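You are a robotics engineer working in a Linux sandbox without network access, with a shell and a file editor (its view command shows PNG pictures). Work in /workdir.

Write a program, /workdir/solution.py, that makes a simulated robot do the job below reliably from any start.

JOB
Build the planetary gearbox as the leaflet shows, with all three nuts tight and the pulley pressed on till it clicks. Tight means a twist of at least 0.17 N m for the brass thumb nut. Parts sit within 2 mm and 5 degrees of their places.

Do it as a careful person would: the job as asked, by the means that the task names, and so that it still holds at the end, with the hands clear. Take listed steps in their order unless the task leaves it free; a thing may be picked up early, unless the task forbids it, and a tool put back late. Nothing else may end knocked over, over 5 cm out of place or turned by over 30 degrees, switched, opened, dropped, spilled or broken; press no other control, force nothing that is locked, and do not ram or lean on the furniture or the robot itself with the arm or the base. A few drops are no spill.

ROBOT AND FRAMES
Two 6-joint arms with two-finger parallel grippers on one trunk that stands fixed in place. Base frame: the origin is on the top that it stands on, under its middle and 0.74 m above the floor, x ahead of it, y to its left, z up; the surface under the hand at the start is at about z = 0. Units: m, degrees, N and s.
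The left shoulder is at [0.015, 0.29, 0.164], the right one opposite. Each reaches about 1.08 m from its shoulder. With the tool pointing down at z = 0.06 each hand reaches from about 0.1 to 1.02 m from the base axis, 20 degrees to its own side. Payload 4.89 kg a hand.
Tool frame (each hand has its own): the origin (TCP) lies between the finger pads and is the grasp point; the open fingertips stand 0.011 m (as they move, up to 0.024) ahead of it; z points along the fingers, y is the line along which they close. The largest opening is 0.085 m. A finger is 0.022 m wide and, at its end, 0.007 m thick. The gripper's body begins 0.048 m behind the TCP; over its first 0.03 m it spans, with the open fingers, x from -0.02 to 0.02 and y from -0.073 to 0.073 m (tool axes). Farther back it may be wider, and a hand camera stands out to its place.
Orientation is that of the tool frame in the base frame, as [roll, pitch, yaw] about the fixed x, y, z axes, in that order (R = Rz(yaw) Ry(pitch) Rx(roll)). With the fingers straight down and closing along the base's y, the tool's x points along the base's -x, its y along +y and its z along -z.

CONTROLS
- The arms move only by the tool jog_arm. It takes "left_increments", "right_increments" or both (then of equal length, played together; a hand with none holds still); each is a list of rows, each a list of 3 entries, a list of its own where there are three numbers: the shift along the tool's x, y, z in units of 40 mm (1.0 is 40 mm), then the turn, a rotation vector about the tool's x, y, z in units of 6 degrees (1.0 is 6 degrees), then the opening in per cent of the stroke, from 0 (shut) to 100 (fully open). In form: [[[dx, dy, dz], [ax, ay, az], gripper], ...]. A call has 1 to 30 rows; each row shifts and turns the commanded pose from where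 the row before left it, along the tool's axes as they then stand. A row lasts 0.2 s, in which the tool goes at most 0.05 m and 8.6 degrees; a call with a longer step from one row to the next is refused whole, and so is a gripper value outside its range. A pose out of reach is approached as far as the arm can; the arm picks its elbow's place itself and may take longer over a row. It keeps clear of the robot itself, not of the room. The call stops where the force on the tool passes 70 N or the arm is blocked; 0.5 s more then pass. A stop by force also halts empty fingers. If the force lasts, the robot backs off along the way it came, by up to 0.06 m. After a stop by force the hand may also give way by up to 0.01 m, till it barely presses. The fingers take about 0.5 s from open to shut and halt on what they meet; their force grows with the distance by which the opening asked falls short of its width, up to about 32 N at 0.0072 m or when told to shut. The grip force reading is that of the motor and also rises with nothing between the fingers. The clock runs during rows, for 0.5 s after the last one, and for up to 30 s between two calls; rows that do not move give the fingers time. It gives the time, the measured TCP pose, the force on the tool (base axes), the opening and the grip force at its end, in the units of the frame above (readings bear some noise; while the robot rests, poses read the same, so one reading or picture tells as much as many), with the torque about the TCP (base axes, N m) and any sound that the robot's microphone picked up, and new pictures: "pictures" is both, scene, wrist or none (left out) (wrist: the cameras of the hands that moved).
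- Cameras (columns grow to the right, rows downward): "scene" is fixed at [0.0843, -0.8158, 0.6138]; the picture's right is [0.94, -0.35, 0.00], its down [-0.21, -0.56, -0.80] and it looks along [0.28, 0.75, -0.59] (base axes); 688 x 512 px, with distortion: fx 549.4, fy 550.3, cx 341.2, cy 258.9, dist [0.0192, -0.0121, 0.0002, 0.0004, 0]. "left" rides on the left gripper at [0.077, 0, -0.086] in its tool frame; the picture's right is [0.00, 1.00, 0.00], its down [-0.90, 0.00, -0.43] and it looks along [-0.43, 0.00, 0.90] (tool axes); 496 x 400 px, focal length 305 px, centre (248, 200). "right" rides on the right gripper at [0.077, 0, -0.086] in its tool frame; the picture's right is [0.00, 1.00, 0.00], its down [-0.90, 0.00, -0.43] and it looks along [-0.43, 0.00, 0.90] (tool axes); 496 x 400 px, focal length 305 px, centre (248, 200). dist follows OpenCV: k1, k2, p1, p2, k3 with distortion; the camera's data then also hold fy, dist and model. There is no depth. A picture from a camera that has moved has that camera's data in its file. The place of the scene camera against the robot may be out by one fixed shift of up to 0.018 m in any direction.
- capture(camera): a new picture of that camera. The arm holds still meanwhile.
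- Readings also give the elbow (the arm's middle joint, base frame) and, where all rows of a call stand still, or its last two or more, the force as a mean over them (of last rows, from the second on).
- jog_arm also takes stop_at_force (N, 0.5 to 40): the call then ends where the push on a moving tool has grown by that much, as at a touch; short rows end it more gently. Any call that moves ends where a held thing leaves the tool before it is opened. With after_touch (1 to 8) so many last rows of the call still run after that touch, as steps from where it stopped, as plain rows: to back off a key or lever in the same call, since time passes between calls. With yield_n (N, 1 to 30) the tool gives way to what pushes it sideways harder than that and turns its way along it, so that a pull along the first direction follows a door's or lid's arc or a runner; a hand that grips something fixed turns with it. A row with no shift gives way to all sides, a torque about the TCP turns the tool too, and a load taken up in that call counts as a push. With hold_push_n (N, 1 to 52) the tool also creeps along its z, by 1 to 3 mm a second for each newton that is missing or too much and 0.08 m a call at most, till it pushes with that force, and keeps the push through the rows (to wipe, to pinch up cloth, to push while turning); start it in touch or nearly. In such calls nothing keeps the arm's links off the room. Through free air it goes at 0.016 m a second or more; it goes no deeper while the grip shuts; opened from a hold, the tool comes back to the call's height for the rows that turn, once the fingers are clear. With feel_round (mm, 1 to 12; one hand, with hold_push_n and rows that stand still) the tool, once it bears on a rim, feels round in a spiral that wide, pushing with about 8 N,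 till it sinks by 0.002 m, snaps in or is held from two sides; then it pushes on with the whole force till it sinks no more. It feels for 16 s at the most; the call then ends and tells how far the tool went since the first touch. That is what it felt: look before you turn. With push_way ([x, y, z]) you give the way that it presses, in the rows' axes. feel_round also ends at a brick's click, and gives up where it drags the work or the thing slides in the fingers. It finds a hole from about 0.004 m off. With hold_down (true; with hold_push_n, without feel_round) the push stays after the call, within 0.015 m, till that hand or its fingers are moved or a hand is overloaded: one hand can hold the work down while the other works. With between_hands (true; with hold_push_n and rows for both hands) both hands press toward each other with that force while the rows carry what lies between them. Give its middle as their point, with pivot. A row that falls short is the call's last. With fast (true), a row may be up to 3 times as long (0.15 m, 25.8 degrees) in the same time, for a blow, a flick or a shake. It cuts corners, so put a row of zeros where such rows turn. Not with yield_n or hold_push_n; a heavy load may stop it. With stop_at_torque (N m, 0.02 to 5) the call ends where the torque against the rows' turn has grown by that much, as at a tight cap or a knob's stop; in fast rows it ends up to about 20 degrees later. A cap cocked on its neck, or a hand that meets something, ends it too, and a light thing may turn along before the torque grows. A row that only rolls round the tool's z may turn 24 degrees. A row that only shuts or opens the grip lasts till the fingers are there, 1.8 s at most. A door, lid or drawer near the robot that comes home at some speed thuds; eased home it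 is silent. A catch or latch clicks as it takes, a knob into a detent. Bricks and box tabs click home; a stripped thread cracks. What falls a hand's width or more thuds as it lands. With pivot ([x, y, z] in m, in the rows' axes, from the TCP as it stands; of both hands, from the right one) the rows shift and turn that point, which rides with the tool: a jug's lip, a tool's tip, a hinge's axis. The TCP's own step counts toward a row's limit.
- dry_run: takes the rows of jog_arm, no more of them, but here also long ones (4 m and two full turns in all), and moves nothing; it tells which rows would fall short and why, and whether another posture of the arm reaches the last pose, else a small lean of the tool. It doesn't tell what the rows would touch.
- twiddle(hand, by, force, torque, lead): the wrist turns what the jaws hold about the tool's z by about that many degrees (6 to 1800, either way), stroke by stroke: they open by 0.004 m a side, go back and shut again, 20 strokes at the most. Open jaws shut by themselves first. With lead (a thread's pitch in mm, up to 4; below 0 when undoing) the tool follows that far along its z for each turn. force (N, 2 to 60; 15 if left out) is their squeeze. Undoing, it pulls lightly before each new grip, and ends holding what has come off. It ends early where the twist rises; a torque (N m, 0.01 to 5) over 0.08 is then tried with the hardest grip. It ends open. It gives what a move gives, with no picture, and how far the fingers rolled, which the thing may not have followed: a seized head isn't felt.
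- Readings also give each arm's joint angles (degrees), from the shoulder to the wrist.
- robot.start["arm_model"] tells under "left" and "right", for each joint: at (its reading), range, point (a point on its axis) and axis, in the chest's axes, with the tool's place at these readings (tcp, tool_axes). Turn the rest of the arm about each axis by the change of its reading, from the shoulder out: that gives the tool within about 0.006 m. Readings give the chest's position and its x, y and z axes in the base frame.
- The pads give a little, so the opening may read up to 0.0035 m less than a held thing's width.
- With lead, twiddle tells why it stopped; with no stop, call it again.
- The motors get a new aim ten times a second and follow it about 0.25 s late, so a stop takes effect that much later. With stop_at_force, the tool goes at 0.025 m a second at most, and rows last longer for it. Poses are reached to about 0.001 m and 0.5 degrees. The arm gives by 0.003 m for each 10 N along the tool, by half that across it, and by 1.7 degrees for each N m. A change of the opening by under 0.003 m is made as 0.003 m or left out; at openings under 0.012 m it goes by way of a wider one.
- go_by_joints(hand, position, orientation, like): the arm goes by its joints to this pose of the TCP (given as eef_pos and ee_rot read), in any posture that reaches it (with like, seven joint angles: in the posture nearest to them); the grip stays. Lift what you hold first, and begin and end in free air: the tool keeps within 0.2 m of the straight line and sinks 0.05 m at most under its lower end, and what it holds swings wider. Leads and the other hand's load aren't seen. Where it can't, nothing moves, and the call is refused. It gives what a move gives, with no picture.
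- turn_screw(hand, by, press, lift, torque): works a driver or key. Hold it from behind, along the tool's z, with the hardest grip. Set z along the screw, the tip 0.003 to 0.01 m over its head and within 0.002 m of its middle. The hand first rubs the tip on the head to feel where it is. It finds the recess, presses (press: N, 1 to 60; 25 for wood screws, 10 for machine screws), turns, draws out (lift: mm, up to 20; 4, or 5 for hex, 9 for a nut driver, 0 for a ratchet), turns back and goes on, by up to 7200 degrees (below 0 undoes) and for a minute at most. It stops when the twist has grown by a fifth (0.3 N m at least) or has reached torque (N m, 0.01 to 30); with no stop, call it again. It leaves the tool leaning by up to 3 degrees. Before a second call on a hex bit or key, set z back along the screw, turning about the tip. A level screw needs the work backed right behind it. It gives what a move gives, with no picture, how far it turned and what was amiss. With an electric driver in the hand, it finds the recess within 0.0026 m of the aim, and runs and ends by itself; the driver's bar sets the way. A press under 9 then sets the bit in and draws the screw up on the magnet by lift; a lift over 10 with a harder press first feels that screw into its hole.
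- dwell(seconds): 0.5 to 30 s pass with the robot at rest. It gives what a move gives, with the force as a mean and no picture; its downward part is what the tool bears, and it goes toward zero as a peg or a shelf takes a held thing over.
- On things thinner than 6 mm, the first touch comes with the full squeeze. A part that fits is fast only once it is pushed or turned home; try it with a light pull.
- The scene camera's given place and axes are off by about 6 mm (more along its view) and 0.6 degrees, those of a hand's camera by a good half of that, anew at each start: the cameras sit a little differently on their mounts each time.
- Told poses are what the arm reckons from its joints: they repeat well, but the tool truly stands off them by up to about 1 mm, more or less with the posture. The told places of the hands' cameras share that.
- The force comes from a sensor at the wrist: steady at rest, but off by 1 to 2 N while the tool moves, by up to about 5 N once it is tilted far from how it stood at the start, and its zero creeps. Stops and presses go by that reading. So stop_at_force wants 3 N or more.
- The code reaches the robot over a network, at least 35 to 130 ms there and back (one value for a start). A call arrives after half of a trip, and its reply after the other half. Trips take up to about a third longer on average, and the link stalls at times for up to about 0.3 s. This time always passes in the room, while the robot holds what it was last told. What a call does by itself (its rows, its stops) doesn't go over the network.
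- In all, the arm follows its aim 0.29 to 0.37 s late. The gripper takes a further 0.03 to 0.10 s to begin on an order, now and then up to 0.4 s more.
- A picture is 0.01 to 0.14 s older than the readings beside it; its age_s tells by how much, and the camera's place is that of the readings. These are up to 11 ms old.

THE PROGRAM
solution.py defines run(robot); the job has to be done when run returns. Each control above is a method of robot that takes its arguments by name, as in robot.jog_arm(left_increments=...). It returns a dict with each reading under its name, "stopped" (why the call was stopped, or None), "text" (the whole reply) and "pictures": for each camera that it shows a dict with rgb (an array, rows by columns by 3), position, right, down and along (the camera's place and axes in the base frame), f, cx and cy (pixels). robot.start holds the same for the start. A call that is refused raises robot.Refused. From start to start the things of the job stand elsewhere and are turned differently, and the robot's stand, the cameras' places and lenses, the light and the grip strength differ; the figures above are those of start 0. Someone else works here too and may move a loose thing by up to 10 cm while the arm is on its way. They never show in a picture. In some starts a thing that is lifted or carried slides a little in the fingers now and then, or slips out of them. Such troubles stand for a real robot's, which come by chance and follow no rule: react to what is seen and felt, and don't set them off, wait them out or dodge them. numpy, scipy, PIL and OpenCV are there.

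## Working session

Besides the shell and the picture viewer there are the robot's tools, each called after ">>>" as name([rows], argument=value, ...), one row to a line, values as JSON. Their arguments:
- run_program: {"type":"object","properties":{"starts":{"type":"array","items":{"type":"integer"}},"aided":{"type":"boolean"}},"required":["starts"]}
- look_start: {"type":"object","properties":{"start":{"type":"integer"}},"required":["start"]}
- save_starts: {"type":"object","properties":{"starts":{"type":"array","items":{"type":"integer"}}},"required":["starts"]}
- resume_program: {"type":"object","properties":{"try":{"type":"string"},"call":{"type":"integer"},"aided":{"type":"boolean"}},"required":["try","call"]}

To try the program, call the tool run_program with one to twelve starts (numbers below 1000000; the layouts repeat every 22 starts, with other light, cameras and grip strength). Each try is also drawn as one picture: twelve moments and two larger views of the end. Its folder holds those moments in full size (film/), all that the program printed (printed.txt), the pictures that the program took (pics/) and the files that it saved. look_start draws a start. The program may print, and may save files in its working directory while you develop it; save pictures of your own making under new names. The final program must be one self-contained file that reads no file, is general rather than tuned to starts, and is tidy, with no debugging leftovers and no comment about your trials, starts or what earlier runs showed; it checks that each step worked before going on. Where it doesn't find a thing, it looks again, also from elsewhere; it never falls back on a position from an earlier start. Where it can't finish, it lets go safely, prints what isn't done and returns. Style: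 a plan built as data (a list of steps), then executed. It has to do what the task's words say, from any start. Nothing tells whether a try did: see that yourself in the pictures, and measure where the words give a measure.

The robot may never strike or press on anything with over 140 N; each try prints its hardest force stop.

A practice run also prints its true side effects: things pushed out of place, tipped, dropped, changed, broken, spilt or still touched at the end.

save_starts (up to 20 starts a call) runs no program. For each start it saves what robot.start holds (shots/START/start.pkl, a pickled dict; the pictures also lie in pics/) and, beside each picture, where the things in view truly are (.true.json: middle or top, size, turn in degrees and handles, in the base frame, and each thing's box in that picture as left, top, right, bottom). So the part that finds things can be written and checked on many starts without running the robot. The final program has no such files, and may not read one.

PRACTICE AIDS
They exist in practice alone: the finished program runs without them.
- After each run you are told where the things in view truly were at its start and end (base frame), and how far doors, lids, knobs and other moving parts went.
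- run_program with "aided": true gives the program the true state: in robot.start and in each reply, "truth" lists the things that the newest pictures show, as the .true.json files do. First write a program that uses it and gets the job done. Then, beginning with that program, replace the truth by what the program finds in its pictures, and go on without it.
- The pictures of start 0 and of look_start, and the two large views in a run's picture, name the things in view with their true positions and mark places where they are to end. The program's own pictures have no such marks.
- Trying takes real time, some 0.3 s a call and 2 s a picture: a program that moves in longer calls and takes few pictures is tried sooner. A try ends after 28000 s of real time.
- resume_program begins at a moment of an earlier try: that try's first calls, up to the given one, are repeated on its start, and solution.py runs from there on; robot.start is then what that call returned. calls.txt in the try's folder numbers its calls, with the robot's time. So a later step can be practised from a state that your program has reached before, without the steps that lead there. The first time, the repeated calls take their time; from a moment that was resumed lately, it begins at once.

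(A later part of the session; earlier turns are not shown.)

>>> run_program(starts=[199,200,201,203,204,209,210,213,215,216,217,218], aided=true)

```text
start 199: the program ran to its end; ended at 664 s after 292 calls; force stops 0; side effects: none; picture: runs/021_start199/film.png
truly, at the start (base frame, m): gearbox housing middle [0.308, 0.027, 0.034], turned -92.0 degrees; large bearing middle [0.186, 0.104, 0.006], turned -12.0 degrees; planet carrier middle [0.191, 0.299, 0.021], turned -38.0 degrees; planet pin middle [0.126, 0.129, 0.015], turned -146.0 degrees; planet gear middle [0.211, -0.115, 0.011], turned 88.0 degrees; planet pin middle [0.408, -0.033, 0.015], turned -52.0 degrees; planet gear middle [0.427, 0.138, 0.011], turned -25.0 degrees; planet pin middle [0.366, -0.064, 0.015], turned -11.0 degrees; planet gear middle [0.364, 0.365, 0.011], turned 120.0 degrees; ring gear middle [0.314, -0.146, 0.007], turned -97.0 degrees; sun gear middle [0.126, 0.041, 0.03], turned -17.0 degrees; gearbox cover middle [0.249, -0.302, 0.014], turned -167.0 degrees; small bearing middle [0.494, -0.333, 0.005], turned -47.0 degrees; brass thumb nut middle [0.397, 0.041, 0.007], turned 61.0 degrees; brass thumb nut middle [0.433, -0.232, 0.007], turned -175.0 degrees; brass thumb nut middle [0.442, -0.068, 0.007], turned -103.0 degrees
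truly, at the end (base frame, m): gearbox housing middle [0.308, 0.027, 0.034], turned -92.0 degrees; planet carrier middle [0.295, 0.028, 0.022], turned -94.0 degrees; planet pin middle [0.317, 0.05, 0.039], turned -80.0 degrees; planet gear middle [0.317, 0.05, 0.041], turned 86.0 degrees; planet pin middle [0.314, 0.003, 0.039], turned -58.0 degrees; planet gear middle [0.314, 0.004, 0.041], turned -58.0 degrees; planet pin middle [0.275, 0.029, 0.039], turned -2.0 degrees; planet gear middle [0.275, 0.03, 0.041], turned 62.0 degrees; ring gear middle [0.308, 0.028, 0.037], turned -92.0 degrees; sun gear middle [0.302, 0.028, 0.06], turned -41.0 degrees; gearbox cover middle [0.308, 0.028, 0.058], turned -92.0 degrees; brass thumb nut middle [0.356, 0.026, 0.075], turned 68.0 degrees; brass thumb nut middle [0.277, 0.075, 0.075], turned -129.0 degrees; brass thumb nut middle [0.274, -0.018, 0.075], turned -81.0 degrees; belt pulley middle [0.302, 0.028, 0.085], turned 111.0 degrees
thumb nut: the thumb nut slipped out of the fingers; trying again
pulley: the pulley slipped out of the fingers; trying again
The gearbox is built.

start 200: the program ran to its end; ended at 627 s after 289 calls; force stops 0; side effects: none; picture: runs/021_start200/film.png
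truly, at the start (base frame, m): gearbox housing middle [0.301, -0.03, 0.034], turned -90.0 degrees; large bearing middle [0.202, 0.043, 0.006], turned 5.0 degrees; planet pin middle [0.386, -0.069, 0.015], turned -99.0 degrees; planet gear middle [0.459, 0.012, 0.011], turned 50.0 degrees; planet pin middle [0.404, -0.034, 0.015], turned -177.0 degrees; planet gear middle [0.395, 0.133, 0.011], turned 94.0 degrees; planet pin middle [0.24, 0.268, 0.015], turned -39.0 degrees; planet gear middle [0.399, 0.255, 0.011], turned 115.0 degrees; ring gear middle [0.346, -0.173, 0.007], turned 107.0 degrees; gearbox cover middle [0.298, -0.36, 0.014], turned 165.0 degrees; small bearing middle [0.224, -0.136, 0.005], turned -1.0 degrees; brass thumb nut middle [0.172, -0.297, 0.007], turned 120.0 degrees; brass thumb nut middle [0.149, -0.121, 0.007], turned 127.0 degrees; belt pulley middle [0.459, -0.148, 0.008], turned 16.0 degrees; gearbox leaflet middle [0.601, -0.083, 0.133], turned -90.0 degrees; shaft rest middle [0.31, 0.17, 0.011], turned -90.0 degrees
truly, at the end (base frame, m): gearbox housing middle [0.301, -0.03, 0.034], turned -90.0 degrees; planet carrier middle [0.299, -0.036, 0.022], turned 30.0 degrees; planet pin middle [0.268, -0.03, 0.039], turned -91.0 degrees; planet gear middle [0.269, -0.03, 0.041], turned 36.0 degrees; planet pin middle [0.308, -0.054, 0.039], turned 173.0 degrees; planet gear middle [0.309, -0.007, 0.041], turned 60.0 degrees; planet pin middle [0.309, -0.007, 0.039], turned -91.0 degrees; planet gear middle [0.308, -0.053, 0.041], turned 83.0 degrees; ring gear middle [0.292, -0.035, 0.037], turned 149.0 degrees; gearbox cover middle [0.301, -0.03, 0.058], turned -90.0 degrees; small bearing middle [0.295, -0.03, 0.071],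 turned 8.0 degrees; brass thumb nut middle [0.349, -0.031, 0.075], turned 139.0 degrees; belt pulley middle [0.295, -0.03, 0.085], turned 55.0 degrees
The gearbox is built.

start 201: the program ran to its end; ended at 681 s after 304 calls; force stops 0; side effects: none; picture: runs/021_start201/film.png
truly, at the start (base frame, m): gearbox housing middle [0.319, -0.041, 0.034], turned -176.0 degrees; large bearing middle [0.174, 0.192, 0.006], turned 47.0 degrees; planet carrier middle [0.253, 0.101, 0.016], turned -139.0 degrees; planet pin middle [0.472, 0.129, 0.015], turned -130.0 degrees; planet gear middle [0.496, 0.275, 0.011], turned 121.0 degrees; planet pin middle [0.473, -0.052, 0.015], turned -4.0 degrees; planet gear middle [0.372, 0.357, 0.011], turned -74.0 degrees; planet pin middle [0.379, 0.292, 0.015], turned -179.0 degrees; ring gear middle [0.364, -0.215, 0.007], turned -94.0 degrees; sun gear middle [0.379, 0.06, 0.03], turned -18.0 degrees; gearbox cover middle [0.29, -0.429, 0.014], turned -143.0 degrees; small bearing middle [0.112, -0.123, 0.005], turned -21.0 degrees; brass thumb nut middle [0.383, 0.187, 0.007], turned 133.0 degrees; brass thumb nut middle [0.058, -0.263, 0.007], turned -9.0 degrees; brass thumb nut middle [0.435, -0.125, 0.007], turned -55.0 degrees; belt pulley middle [0.18, -0.035, 0.008], turned 109.0 degrees
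truly, at the end (base frame, m): gearbox housing middle [0.319, -0.041, 0.034], turned -176.0 degrees; ring gear middle [0.323, -0.033, 0.037], turned -56.0 degrees; sun gear middle [0.318, -0.036, 0.06], turned -31.0 degrees; gearbox cover middle [0.323, -0.033, 0.058], turned -56.0 degrees; brass thumb nut middle [0.363, -0.005, 0.075], turned 106.0 degrees; brass thumb nut middle [0.322, -0.089, 0.075], turned -6.0 degrees; brass thumb nut middle [0.27, -0.012, 0.075], turned -22.0 degrees; belt pulley middle [0.318, -0.036, 0.085], turned 81.0 degrees
The gearbox is built.

start 203: the program ran to its end; ended at 633 s after 280 calls; force stops 0; side effects: none; picture: runs/021_start203/film.png
truly, at the start (base frame, m): gearbox housing middle [0.328, -0.001, 0.034], turned 96.0 degrees; large bearing middle [0.189, -0.059, 0.006], turned 176.0 degrees; planet carrier middle [0.211, 0.352, 0.021], turned -29.0 degrees; planet pin middle [0.42, -0.036, 0.015], turned 41.0 degrees; planet gear middle [0.379, 0.339, 0.011], turned 134.0 degrees; planet pin middle [0.385, 0.236, 0.015], turned 38.0 degrees; planet gear middle [0.381, 0.191, 0.011], turned -113.0 degrees; planet pin middle [0.438, 0.309, 0.015], turned 173.0 degrees; planet gear middle [0.143, 0.232, 0.011], turned -28.0 degrees; ring gear middle [0.126, 0.123, 0.007], turned -167.0 degrees; gearbox cover middle [0.315, -0.323, 0.014], turned -23.0 degrees; small bearing middle [0.399, -0.136, 0.005], turned -179.0 degrees; brass thumb nut middle [0.343, -0.152, 0.007], turned 140.0 degrees; brass thumb nut middle [0.436, 0.074, 0.007], turned 43.0 degrees; brass thumb nut middle [0.343, 0.1, 0.007], turned -34.0 degrees; belt pulley middle [0.571, -0.183, 0.008], turned -179.0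 degrees
truly, at the end (base frame, m): gearbox housing middle [0.328, -0.001, 0.034], turned 96.0 degrees; planet carrier middle [0.329, 0.005, 0.022], turned -146.0 degrees; planet pin middle [0.322, -0.024, 0.039], turned -1.0 degrees; planet gear middle [0.318, 0.022, 0.041], turned 82.0 degrees; planet pin middle [0.36, 0.002, 0.039], turned 13.0 degrees; planet gear middle [0.36, 0.002, 0.041], turned -135.0 degrees; planet pin middle [0.318, 0.022, 0.039], turned 127.0 degrees; planet gear middle [0.322, -0.024, 0.041], turned -38.0 degrees; ring gear middle [0.337, -0.005, 0.037], turned -144.0 degrees; gearbox cover middle [0.336, 0.005, 0.058], turned -24.0 degrees; small bearing middle [0.333, 0.0, 0.071], turned -151.0 degrees; brass thumb nut middle [0.28, -0.006, 0.075], turned 164.0 degrees; brass thumb nut middle [0.365, -0.044, 0.075], turned 30.0 degrees; brass thumb nut middle [0.355, 0.049, 0.075], turned -48.0 degrees; belt pulley middle [0.333, 0.0, 0.085], turned -139.0 degrees
The gearbox is built.

start 204: the program ran to its end; ended at 718 s after 311 calls; force stops 0; side effects: none; picture: runs/021_start204/film.png
truly, at the start (base frame, m): gearbox housing middle [0.32, -0.018, 0.034], turned -177.0 degrees; large bearing middle [0.066, 0.227, 0.006], turned -92.0 degrees; planet carrier middle [0.171, 0.238, 0.021], turned -179.0 degrees; planet gear middle [0.196, 0.348, 0.011], turned -51.0 degrees; planet gear middle [0.221, 0.057, 0.011], turned 141.0 degrees; planet pin middle [0.403, 0.149, 0.015], turned 26.0 degrees; planet gear middle [0.369, 0.308, 0.011], turned -138.0 degrees; ring gear middle [0.1, -0.107, 0.007], turned 174.0 degrees; sun gear middle [0.228, 0.132, 0.03], turned 97.0 degrees; gearbox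 cover middle [0.348, -0.373, 0.014], turned -173.0 degrees; small bearing middle [0.11, -0.292, 0.005], turned -3.0 degrees; brass thumb nut middle [0.332, 0.11, 0.007], turned 24.0 degrees; brass thumb nut middle [0.316, -0.131, 0.007], turned -149.0 degrees; brass thumb nut middle [0.35, 0.222, 0.007], turned -159.0 degrees; belt pulley middle [0.176, 0.166, 0.008], turned -4.0 degrees; gearbox leaflet middle [0.536, 0.118, 0.133], turned -91.0 degrees
truly, at the end (base frame, m): gearbox housing middle [0.32, -0.018, 0.034], turned -177.0 degrees; ring gear middle [0.32, -0.019, 0.037], turned -177.0 degrees; sun gear middle [0.32, -0.013, 0.06], turned 88.0 degrees; gearbox cover middle [0.32, -0.019, 0.058], turned -177.0 degrees; small bearing middle [0.32, -0.013, 0.071], turned 21.0 degrees; brass thumb nut middle [0.323, -0.067, 0.075], turned 6.0 degrees; brass thumb nut middle [0.272, 0.012, 0.075], turned -126.0 degrees; brass thumb nut middle [0.365, 0.017, 0.075], turned 178.0 degrees; belt pulley middle [0.32, -0.013, 0.085], turned -2.0 degrees
The gearbox is built.

start 209: the program ran to its end; ended at 702 s after 312 calls; force stops 0; side effects: none; picture: runs/021_start209/film.png
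truly, at the start (base frame, m): gearbox housing middle [0.271, 0.015, 0.034], turned -11.0 degrees; large bearing middle [0.125, -0.081, 0.006], turned -143.0 degrees; planet carrier middle [0.019, 0.199, 0.021], turned 91.0 degrees; planet gear middle [0.13, 0.094, 0.011], turned -129.0 degrees; planet pin middle [0.156, 0.042, 0.015], turned 38.0 degrees; planet gear middle [0.381, 0.217, 0.011], turned -9.0 degrees; planet gear middle [0.422, 0.145, 0.011], turned 173.0 degrees; ring gear middle [0.303, -0.147, 0.007], turned -66.0 degrees; sun gear middle [0.061, -0.1, 0.03], turned -96.0 degrees; small bearing middle [0.386, 0.018, 0.005], turned -157.0 degrees; brass thumb nut middle [0.142, -0.001, 0.007], turned -178.0 degrees; brass thumb nut middle [0.189, -0.106, 0.007], turned -32.0 degrees; brass thumb nut middle [0.407, -0.219, 0.007], turned 15.0 degrees; belt pulley middle [0.132, -0.195, 0.008], turned -174.0 degrees; gearbox leaflet middle [0.571, -0.038, 0.133], turned -90.0 degrees; shaft rest middle [0.26, 0.22, 0.011], turned -90.0 degrees
truly, at the end (base frame, m): gearbox housing middle [0.27, 0.015, 0.034], turned -11.0 degrees; planet carrier middle [0.276, 0.012, 0.022], turned 109.0 degrees; planet pin middle [0.295, 0.019, 0.039], turned -38.0 degrees; planet gear middle [0.249, 0.027, 0.041], turned -125.0 degrees; planet pin middle [0.249, 0.027, 0.039], turned 70.0 degrees; planet gear middle [0.295, 0.019, 0.041], turned -29.0 degrees; planet pin middle [0.265, -0.017, 0.039], turned -144.0 degrees; planet gear middle [0.265, -0.017, 0.041], turned 139.0 degrees; ring gear middle [0.271, 0.015, 0.037], turned -11.0 degrees; gearbox cover middle [0.274, 0.006, 0.058], turned -131.0 degrees; small bearing middle [0.269, 0.01, 0.071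], turned -146.0 degrees; brass thumb nut middle [0.31, -0.026, 0.075], turned 138.0 degrees; brass thumb nut middle [0.218, -0.008, 0.075], turned -11.0 degrees; brass thumb nut middle [0.279, 0.063, 0.075], turned 65.0 degrees; belt pulley middle [0.269, 0.01, 0.085], turned -176.0 degrees
The gearbox is built.

start 210: the program ran to its end; ended at 231 s after 53 calls; force stops 0; side effects: none; picture: runs/021_start210/film.png
truly, at the start (base frame, m): gearbox housing middle [0.241, 0.016, 0.034], turned -178.0 degrees; planet carrier middle [0.227, 0.328, 0.021], turned 74.0 degrees; planet pin middle [0.496, 0.278, 0.015], turned 164.0 degrees; planet gear middle [0.359, 0.062, 0.011], turned 24.0 degrees; planet pin middle [0.197, 0.123, 0.015], turned 110.0 degrees; planet gear middle [0.194, -0.091, 0.011], turned -73.0 degrees; planet pin middle [0.45, 0.276, 0.015], turned 46.0 degrees; planet gear middle [0.208, 0.179, 0.011], turned -40.0 degrees; ring gear middle [0.358, -0.17, 0.007], turned 26.0 degrees; sun gear middle [0.121, -0.067, 0.03], turned 139.0 degrees; gearbox cover middle [0.341, -0.352, 0.014], turned -87.0 degrees; small bearing middle [0.214, -0.335, 0.005], turned -96.0 degrees; brass thumb nut middle [0.226, -0.222, 0.007], turned -169.0 degrees; brass thumb nut middle [0.433, -0.325, 0.007], turned -98.0 degrees; brass thumb nut middle [0.431, 0.023, 0.007], turned -33.0 degrees; belt pulley middle [0.203, -0.161, 0.008], turned -156.0 degrees
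truly, at the end (base frame, m): gearbox housing middle [0.241, 0.016, 0.034], turned -178.0 degrees; large bearing middle [0.22, 0.33, 0.006], turned 10.0 degrees; planet carrier middle [0.227, 0.328, 0.021], turned 74.0 degrees; planet pin middle [0.496, 0.278, 0.015], turned 164.0 degrees; planet gear middle [0.359, 0.062, 0.011], turned 24.0 degrees; planet pin middle [0.197, 0.123, 0.015], turned 110.0 degrees; planet gear middle [0.194, -0.091, 0.011], turned -73.0 degrees; planet pin middle [0.45, 0.276, 0.015], turned 46.0 degrees; planet gear middle [0.208, 0.179, 0.011], turned -40.0 degrees; ring gear middle [0.358, -0.17, 0.007], turned 26.0 degrees; sun gear middle [0.121, -0.067, 0.03], turned 139.0 degrees; gearbox cover middle [0.341, -0.352, 0.014], turned -87.0 degrees; brass thumb nut middle [0.226, -0.222, 0.007], turned -169.0 degrees; brass thumb nut middle [0.433, -0.325, 0.007], turned -98.0 degrees; brass thumb nut middle [0.431, 0.023, 0.007], turned -33.0 degrees; belt pulley middle [0.203, -0.161, 0.008], turned -156.0 degrees
Stopped: no large bearing is to be seen. Not done: large bearing, carrier, pin, pin, pin, ring gear, planet gear, planet gear, planet gear, sun gear, cover, thumb nut, thumb nut, thumb nut, small bearing, pulley, pulley.

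start 213: the program ran to its end; ended at 695 s after 317 calls; force stops 0; side effects: none; picture: runs/021_start213/film.png
truly, at the start (base frame, m): gearbox housing middle [0.178, -0.08, 0.034], turned -177.0 degrees; large bearing middle [0.435, 0.256, 0.006], turned -12.0 degrees; planet carrier middle [0.353, 0.368, 0.021], turned 27.0 degrees; planet pin middle [0.472, 0.192, 0.015], turned -108.0 degrees; planet pin middle [0.275, 0.09, 0.015], turned 132.0 degrees; planet gear middle [0.347, -0.021, 0.011], turned -56.0 degrees; planet gear middle [0.392, 0.102, 0.011], turned -2.0 degrees; ring gear middle [0.311, -0.139, 0.007], turned 88.0 degrees; sun gear middle [0.482, 0.012, 0.03], turned -91.0 degrees; gearbox cover middle [0.511, -0.221, 0.014], turned 92.0 degrees; brass thumb nut middle [0.239, 0.18, 0.007], turned 91.0 degrees; brass thumb nut middle [0.361, 0.036, 0.007], turned 157.0 degrees; brass thumb nut middle [0.419, -0.094, 0.007], turned -75.0 degrees; belt pulley middle [0.263, 0.039, 0.008], turned -172.0 degrees; gearbox leaflet middle [0.617, 0.072, 0.133], turned -89.0 degrees; shaft rest middle [0.31, 0.22, 0.011], turned -90.0 degrees
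truly, at the end (base frame, m): gearbox housing middle [0.178, -0.08, 0.034], turned -177.0 degrees; ring gear middle [0.173, -0.072, 0.037], turned 63.0 degrees; gearbox cover middle [0.178, -0.08, 0.058], turned -177.0 degrees; brass thumb nut middle [0.223, -0.044, 0.075], turned 75.0 degrees; brass thumb nut middle [0.181, -0.128, 0.075], turned 155.0 degrees; brass thumb nut middle [0.129, -0.05, 0.075], turned -22.0 degrees; belt pulley middle [0.178, -0.075, 0.085], turned -173.0 degrees
planet gear: the fingers did not get hold of the planet gear; trying again
The gearbox is built.

start 215: the program ran to its end; ended at 595 s after 258 calls; force stops 0; side effects: none; picture: runs/021_start215/film.png
truly, at the start (base frame, m): gearbox housing middle [0.259, 0.051, 0.034], turned -91.0 degrees; large bearing middle [0.13, -0.045, 0.006], turned -62.0 degrees; planet carrier middle [0.047, 0.086, 0.021], turned -1.0 degrees; planet pin middle [0.175, 0.078, 0.015], turned 137.0 degrees; planet gear middle [0.162, 0.132, 0.011], turned -30.0 degrees; planet pin middle [0.507, 0.397, 0.015], turned -118.0 degrees; planet gear middle [0.421, 0.339, 0.011], turned -94.0 degrees; planet pin middle [0.376, -0.038, 0.015], turned 116.0 degrees; planet gear middle [0.416, 0.235, 0.011], turned 66.0 degrees; ring gear middle [0.387, -0.129, 0.007], turned -172.0 degrees; sun gear middle [0.208, -0.123, 0.03], turned 77.0 degrees; gearbox cover middle [0.475, -0.289, 0.014], turned 137.0 degrees; small bearing middle [0.178, -0.237, 0.005], turned 142.0 degrees; brass thumb nut middle [0.436, 0.123, 0.007], turned -42.0 degrees; brass thumb nut middle [0.366, 0.056, 0.007], turned -95.0 degrees; brass thumb nut middle [0.211, -0.049, 0.007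], turned 3.0 degrees
truly, at the end (base frame, m): gearbox housing middle [0.259, 0.051, 0.034], turned -91.0 degrees; planet carrier middle [0.257, 0.045, 0.022], turned 30.0 degrees; planet pin middle [0.227, 0.051, 0.039], turned 133.0 degrees; planet gear middle [0.227, 0.051, 0.041], turned -38.0 degrees; planet pin middle [0.267, 0.074, 0.039], turned 140.0 degrees; planet gear middle [0.267, 0.074, 0.041], turned -135.0 degrees; planet pin middle [0.267, 0.027, 0.039], turned 105.0 degrees; planet gear middle [0.267, 0.027, 0.041], turned 9.0 degrees; ring gear middle [0.251, 0.046, 0.037], turned 149.0 degrees; sun gear middle [0.254, 0.051, 0.06], turned 93.0 degrees; gearbox cover middle [0.25, 0.046, 0.058], turned 149.0 degrees; brass thumb nut middle [0.307, 0.05, 0.075], turned -40.0 degrees; brass thumb nut middle [0.226, 0.004, 0.075], turned -85.0 degrees; brass thumb nut middle [0.227, 0.098, 0.075], turned 21.0 degrees; belt pulley middle [0.254, 0.051, 0.085], turned 175.0 degrees
The gearbox is built.

start 216: the program ran to its end; ended at 635 s after 282 calls; force stops 0; side effects: none; picture: runs/021_start216/film.png
truly, at the start (base frame, m): gearbox housing middle [0.311, -0.012, 0.034], turned -92.0 degrees; large bearing middle [0.198, 0.129, 0.006], turned -74.0 degrees; planet carrier middle [0.412, 0.112, 0.021], turned -18.0 degrees; planet gear middle [0.109, 0.011, 0.011], turned -138.0 degrees; planet gear middle [0.464, -0.051, 0.011], turned 6.0 degrees; planet gear middle [0.431, 0.226, 0.011], turned 25.0 degrees; ring gear middle [0.317, -0.146, 0.007], turned -85.0 degrees; sun gear middle [0.261, -0.318, 0.03], turned 176.0 degrees; gearbox cover middle [0.349, -0.438, 0.014], turned 86.0 degrees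; small bearing middle [0.158, -0.067, 0.005], turned 144.0 degrees; brass thumb nut middle [0.459, -0.153, 0.007], turned 179.0 degrees; brass thumb nut middle [0.42, -0.302, 0.007], turned 68.0 degrees; brass thumb nut middle [0.413, 0.022, 0.007], turned 72.0 degrees; belt pulley middle [0.201, -0.203, 0.008], turned 62.0 degrees; gearbox leaflet middle [0.601, -0.016, 0.133], turned -89.0 degrees; shaft rest middle [0.31, 0.17, 0.011], turned -90.0 degrees
truly, at the end (base frame, m): gearbox housing middle [0.31, -0.013, 0.034], turned -92.0 degrees; planet carrier middle [0.298, -0.012, 0.022], turned -91.0 degrees; planet pin middle [0.278, -0.012, 0.039], turned 129.0 degrees; planet gear middle [0.278, -0.012, 0.041], turned -135.0 degrees; planet pin middle [0.318, -0.036, 0.039], turned -41.0 degrees; planet gear middle [0.318, -0.036, 0.041], turned -13.0 degrees; planet pin middle [0.319, 0.01, 0.039], turned -79.0 degrees; planet gear middle [0.319, 0.01, 0.041], turned -15.0 degrees; ring gear middle [0.311, -0.012, 0.037], turned -92.0 degrees; gearbox cover middle [0.302, -0.017, 0.058], turned 148.0 degrees; small bearing middle [0.305, -0.012, 0.071], turned 122.0 degrees; brass thumb nut middle [0.279, 0.035, 0.075], turned -142.0 degrees; brass thumb nut middle [0.276, -0.058, 0.075], turned 118.0 degrees; brass thumb nut middle [0.359, -0.014, 0.075], turned 80.0 degrees; belt pulley middle [0.305, -0.012, 0.085], turned 90.0 degrees
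large bearing: the fingers did not get hold of the large bearing; trying again
The gearbox is built.

start 217: the program ran to its end; ended at 713 s after 321 calls; force stops 0; side effects: none; picture: runs/021_start217/film.png
truly, at the start (base frame, m): gearbox housing middle [0.245, 0.052, 0.034], turned -88.0 degrees; large bearing middle [0.156, 0.209, 0.006], turned -22.0 degrees; planet gear middle [0.096, 0.113, 0.011], turned 154.0 degrees; planet pin middle [0.435, 0.362, 0.015], turned -71.0 degrees; planet gear middle [0.399, 0.263, 0.011], turned 104.0 degrees; planet gear middle [0.351, 0.097, 0.011], turned -37.0 degrees; ring gear middle [0.277, -0.139, 0.007], turned -78.0 degrees; sun gear middle [0.171, -0.037, 0.03], turned 10.0 degrees; gearbox cover middle [0.279, -0.283, 0.014], turned -93.0 degrees; small bearing middle [0.011, -0.14, 0.005], turned -37.0 degrees; brass thumb nut middle [0.176, -0.145, 0.007], turned -120.0 degrees; brass thumb nut middle [0.487, -0.284, 0.007], turned 143.0 degrees; brass thumb nut middle [0.368, -0.389, 0.007], turned 27.0 degrees; belt pulley middle [0.381, -0.018, 0.008], turned -122.0 degrees; gearbox leaflet middle [0.551, 0.054, 0.133], turned -86.0 degrees
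truly, at the end (base frame, m): gearbox housing middle [0.244, 0.052, 0.034], turned -89.0 degrees; planet carrier middle [0.231, 0.052, 0.022], turned -90.0 degrees; planet pin middle [0.251, 0.029, 0.039], turned -31.0 degrees; planet gear middle [0.211, 0.052, 0.041], turned 159.0 degrees; planet pin middle [0.251, 0.075, 0.039], turned -170.0 degrees; planet gear middle [0.252, 0.029, 0.041], turned 39.0 degrees; planet pin middle [0.211, 0.052, 0.039], turned -101.0 degrees; planet gear middle [0.251, 0.075, 0.041], turned -35.0 degrees; ring gear middle [0.244, 0.052, 0.037], turned -89.0 degrees; sun gear middle [0.238, 0.052, 0.06], turned 28.0 degrees; gearbox cover middle [0.244, 0.052, 0.058], turned -89.0 degrees; brass thumb nut middle [0.212, 0.005, 0.075], turned -105.0 degrees; brass thumb nut middle [0.292, 0.053, 0.075], turned -172.0 degrees; brass thumb nut middle [0.211, 0.098, 0.075], turned 117.0 degrees; belt pulley middle [0.238, 0.052, 0.085], turned -100.0 degrees
planet gear: the planet gear slipped out of the fingers; trying again
thumb nut: the thumb nut slipped out of the fingers; trying again
pulley: the pulley slipped out of the fingers; trying again
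The gearbox is built.

start 218: the program ran to its end; ended at 653 s after 296 calls; force stops 0; side effects: none; picture: runs/021_start218/film.png
truly, at the start (base frame, m): gearbox housing middle [0.269, 0.014, 0.034], turned -81.0 degrees; large bearing middle [0.339, 0.135, 0.006], turned -171.0 degrees; planet carrier middle [0.141, 0.228, 0.021], turned 124.0 degrees; planet pin middle [0.319, 0.352, 0.015], turned 14.0 degrees; planet pin middle [0.358, 0.298, 0.015], turned -93.0 degrees; planet gear middle [0.055, 0.132, 0.011], turned -43.0 degrees; planet pin middle [0.145, 0.101, 0.015], turned -21.0 degrees; planet gear middle [0.391, 0.245, 0.011], turned 128.0 degrees; ring gear middle [0.305, -0.139, 0.007], turned -98.0 degrees; sun gear middle [0.154, -0.093, 0.03], turned 19.0 degrees; gearbox cover middle [0.286, -0.294, 0.014], turned -71.0 degrees; small bearing middle [0.407, -0.044, 0.005], turned 169.0 degrees; brass thumb nut middle [0.37, 0.076, 0.007], turned -32.0 degrees; brass thumb nut middle [0.022, -0.074, 0.007], turned 53.0 degrees; brass thumb nut middle [0.431, 0.119, 0.007], turned -91.0 degrees; belt pulley middle [0.154, -0.008, 0.008], turned -98.0 degrees
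truly, at the end (base frame, m): gearbox housing middle [0.269, 0.014, 0.034], turned -82.0 degrees; planet carrier middle [0.266, 0.019, 0.022], turned 155.0 degrees; planet pin middle [0.279, -0.009, 0.039], turned -59.0 degrees; planet gear middle [0.279, -0.008, 0.041], turned -70.0 degrees; planet pin middle [0.275, 0.038, 0.039], turned -177.0 degrees; planet gear middle [0.275, 0.038, 0.041], turned -23.0 degrees; planet pin middle [0.237, 0.011, 0.039], turned 9.0 degrees; planet gear middle [0.237, 0.011, 0.041], turned 74.0 degrees; ring gear middle [0.269, 0.014, 0.037], turned -82.0 degrees; sun gear middle [0.264, 0.014, 0.06], turned 24.0 degrees; gearbox cover middle [0.269, 0.014, 0.058], turned -82.0 degrees; small bearing middle [0.264, 0.014, 0.071], turned -162.0 degrees; brass thumb nut middle [0.244, -0.037, 0.075], turned -34.0 degrees; brass thumb nut middle [0.23, 0.056, 0.075], turned 64.0 degrees; brass thumb nut middle [0.317, 0.021, 0.075], turned -92.0 degrees; belt pulley middle [0.264, 0.014, 0.085], turned -112.0 degrees
The gearbox is built.
```

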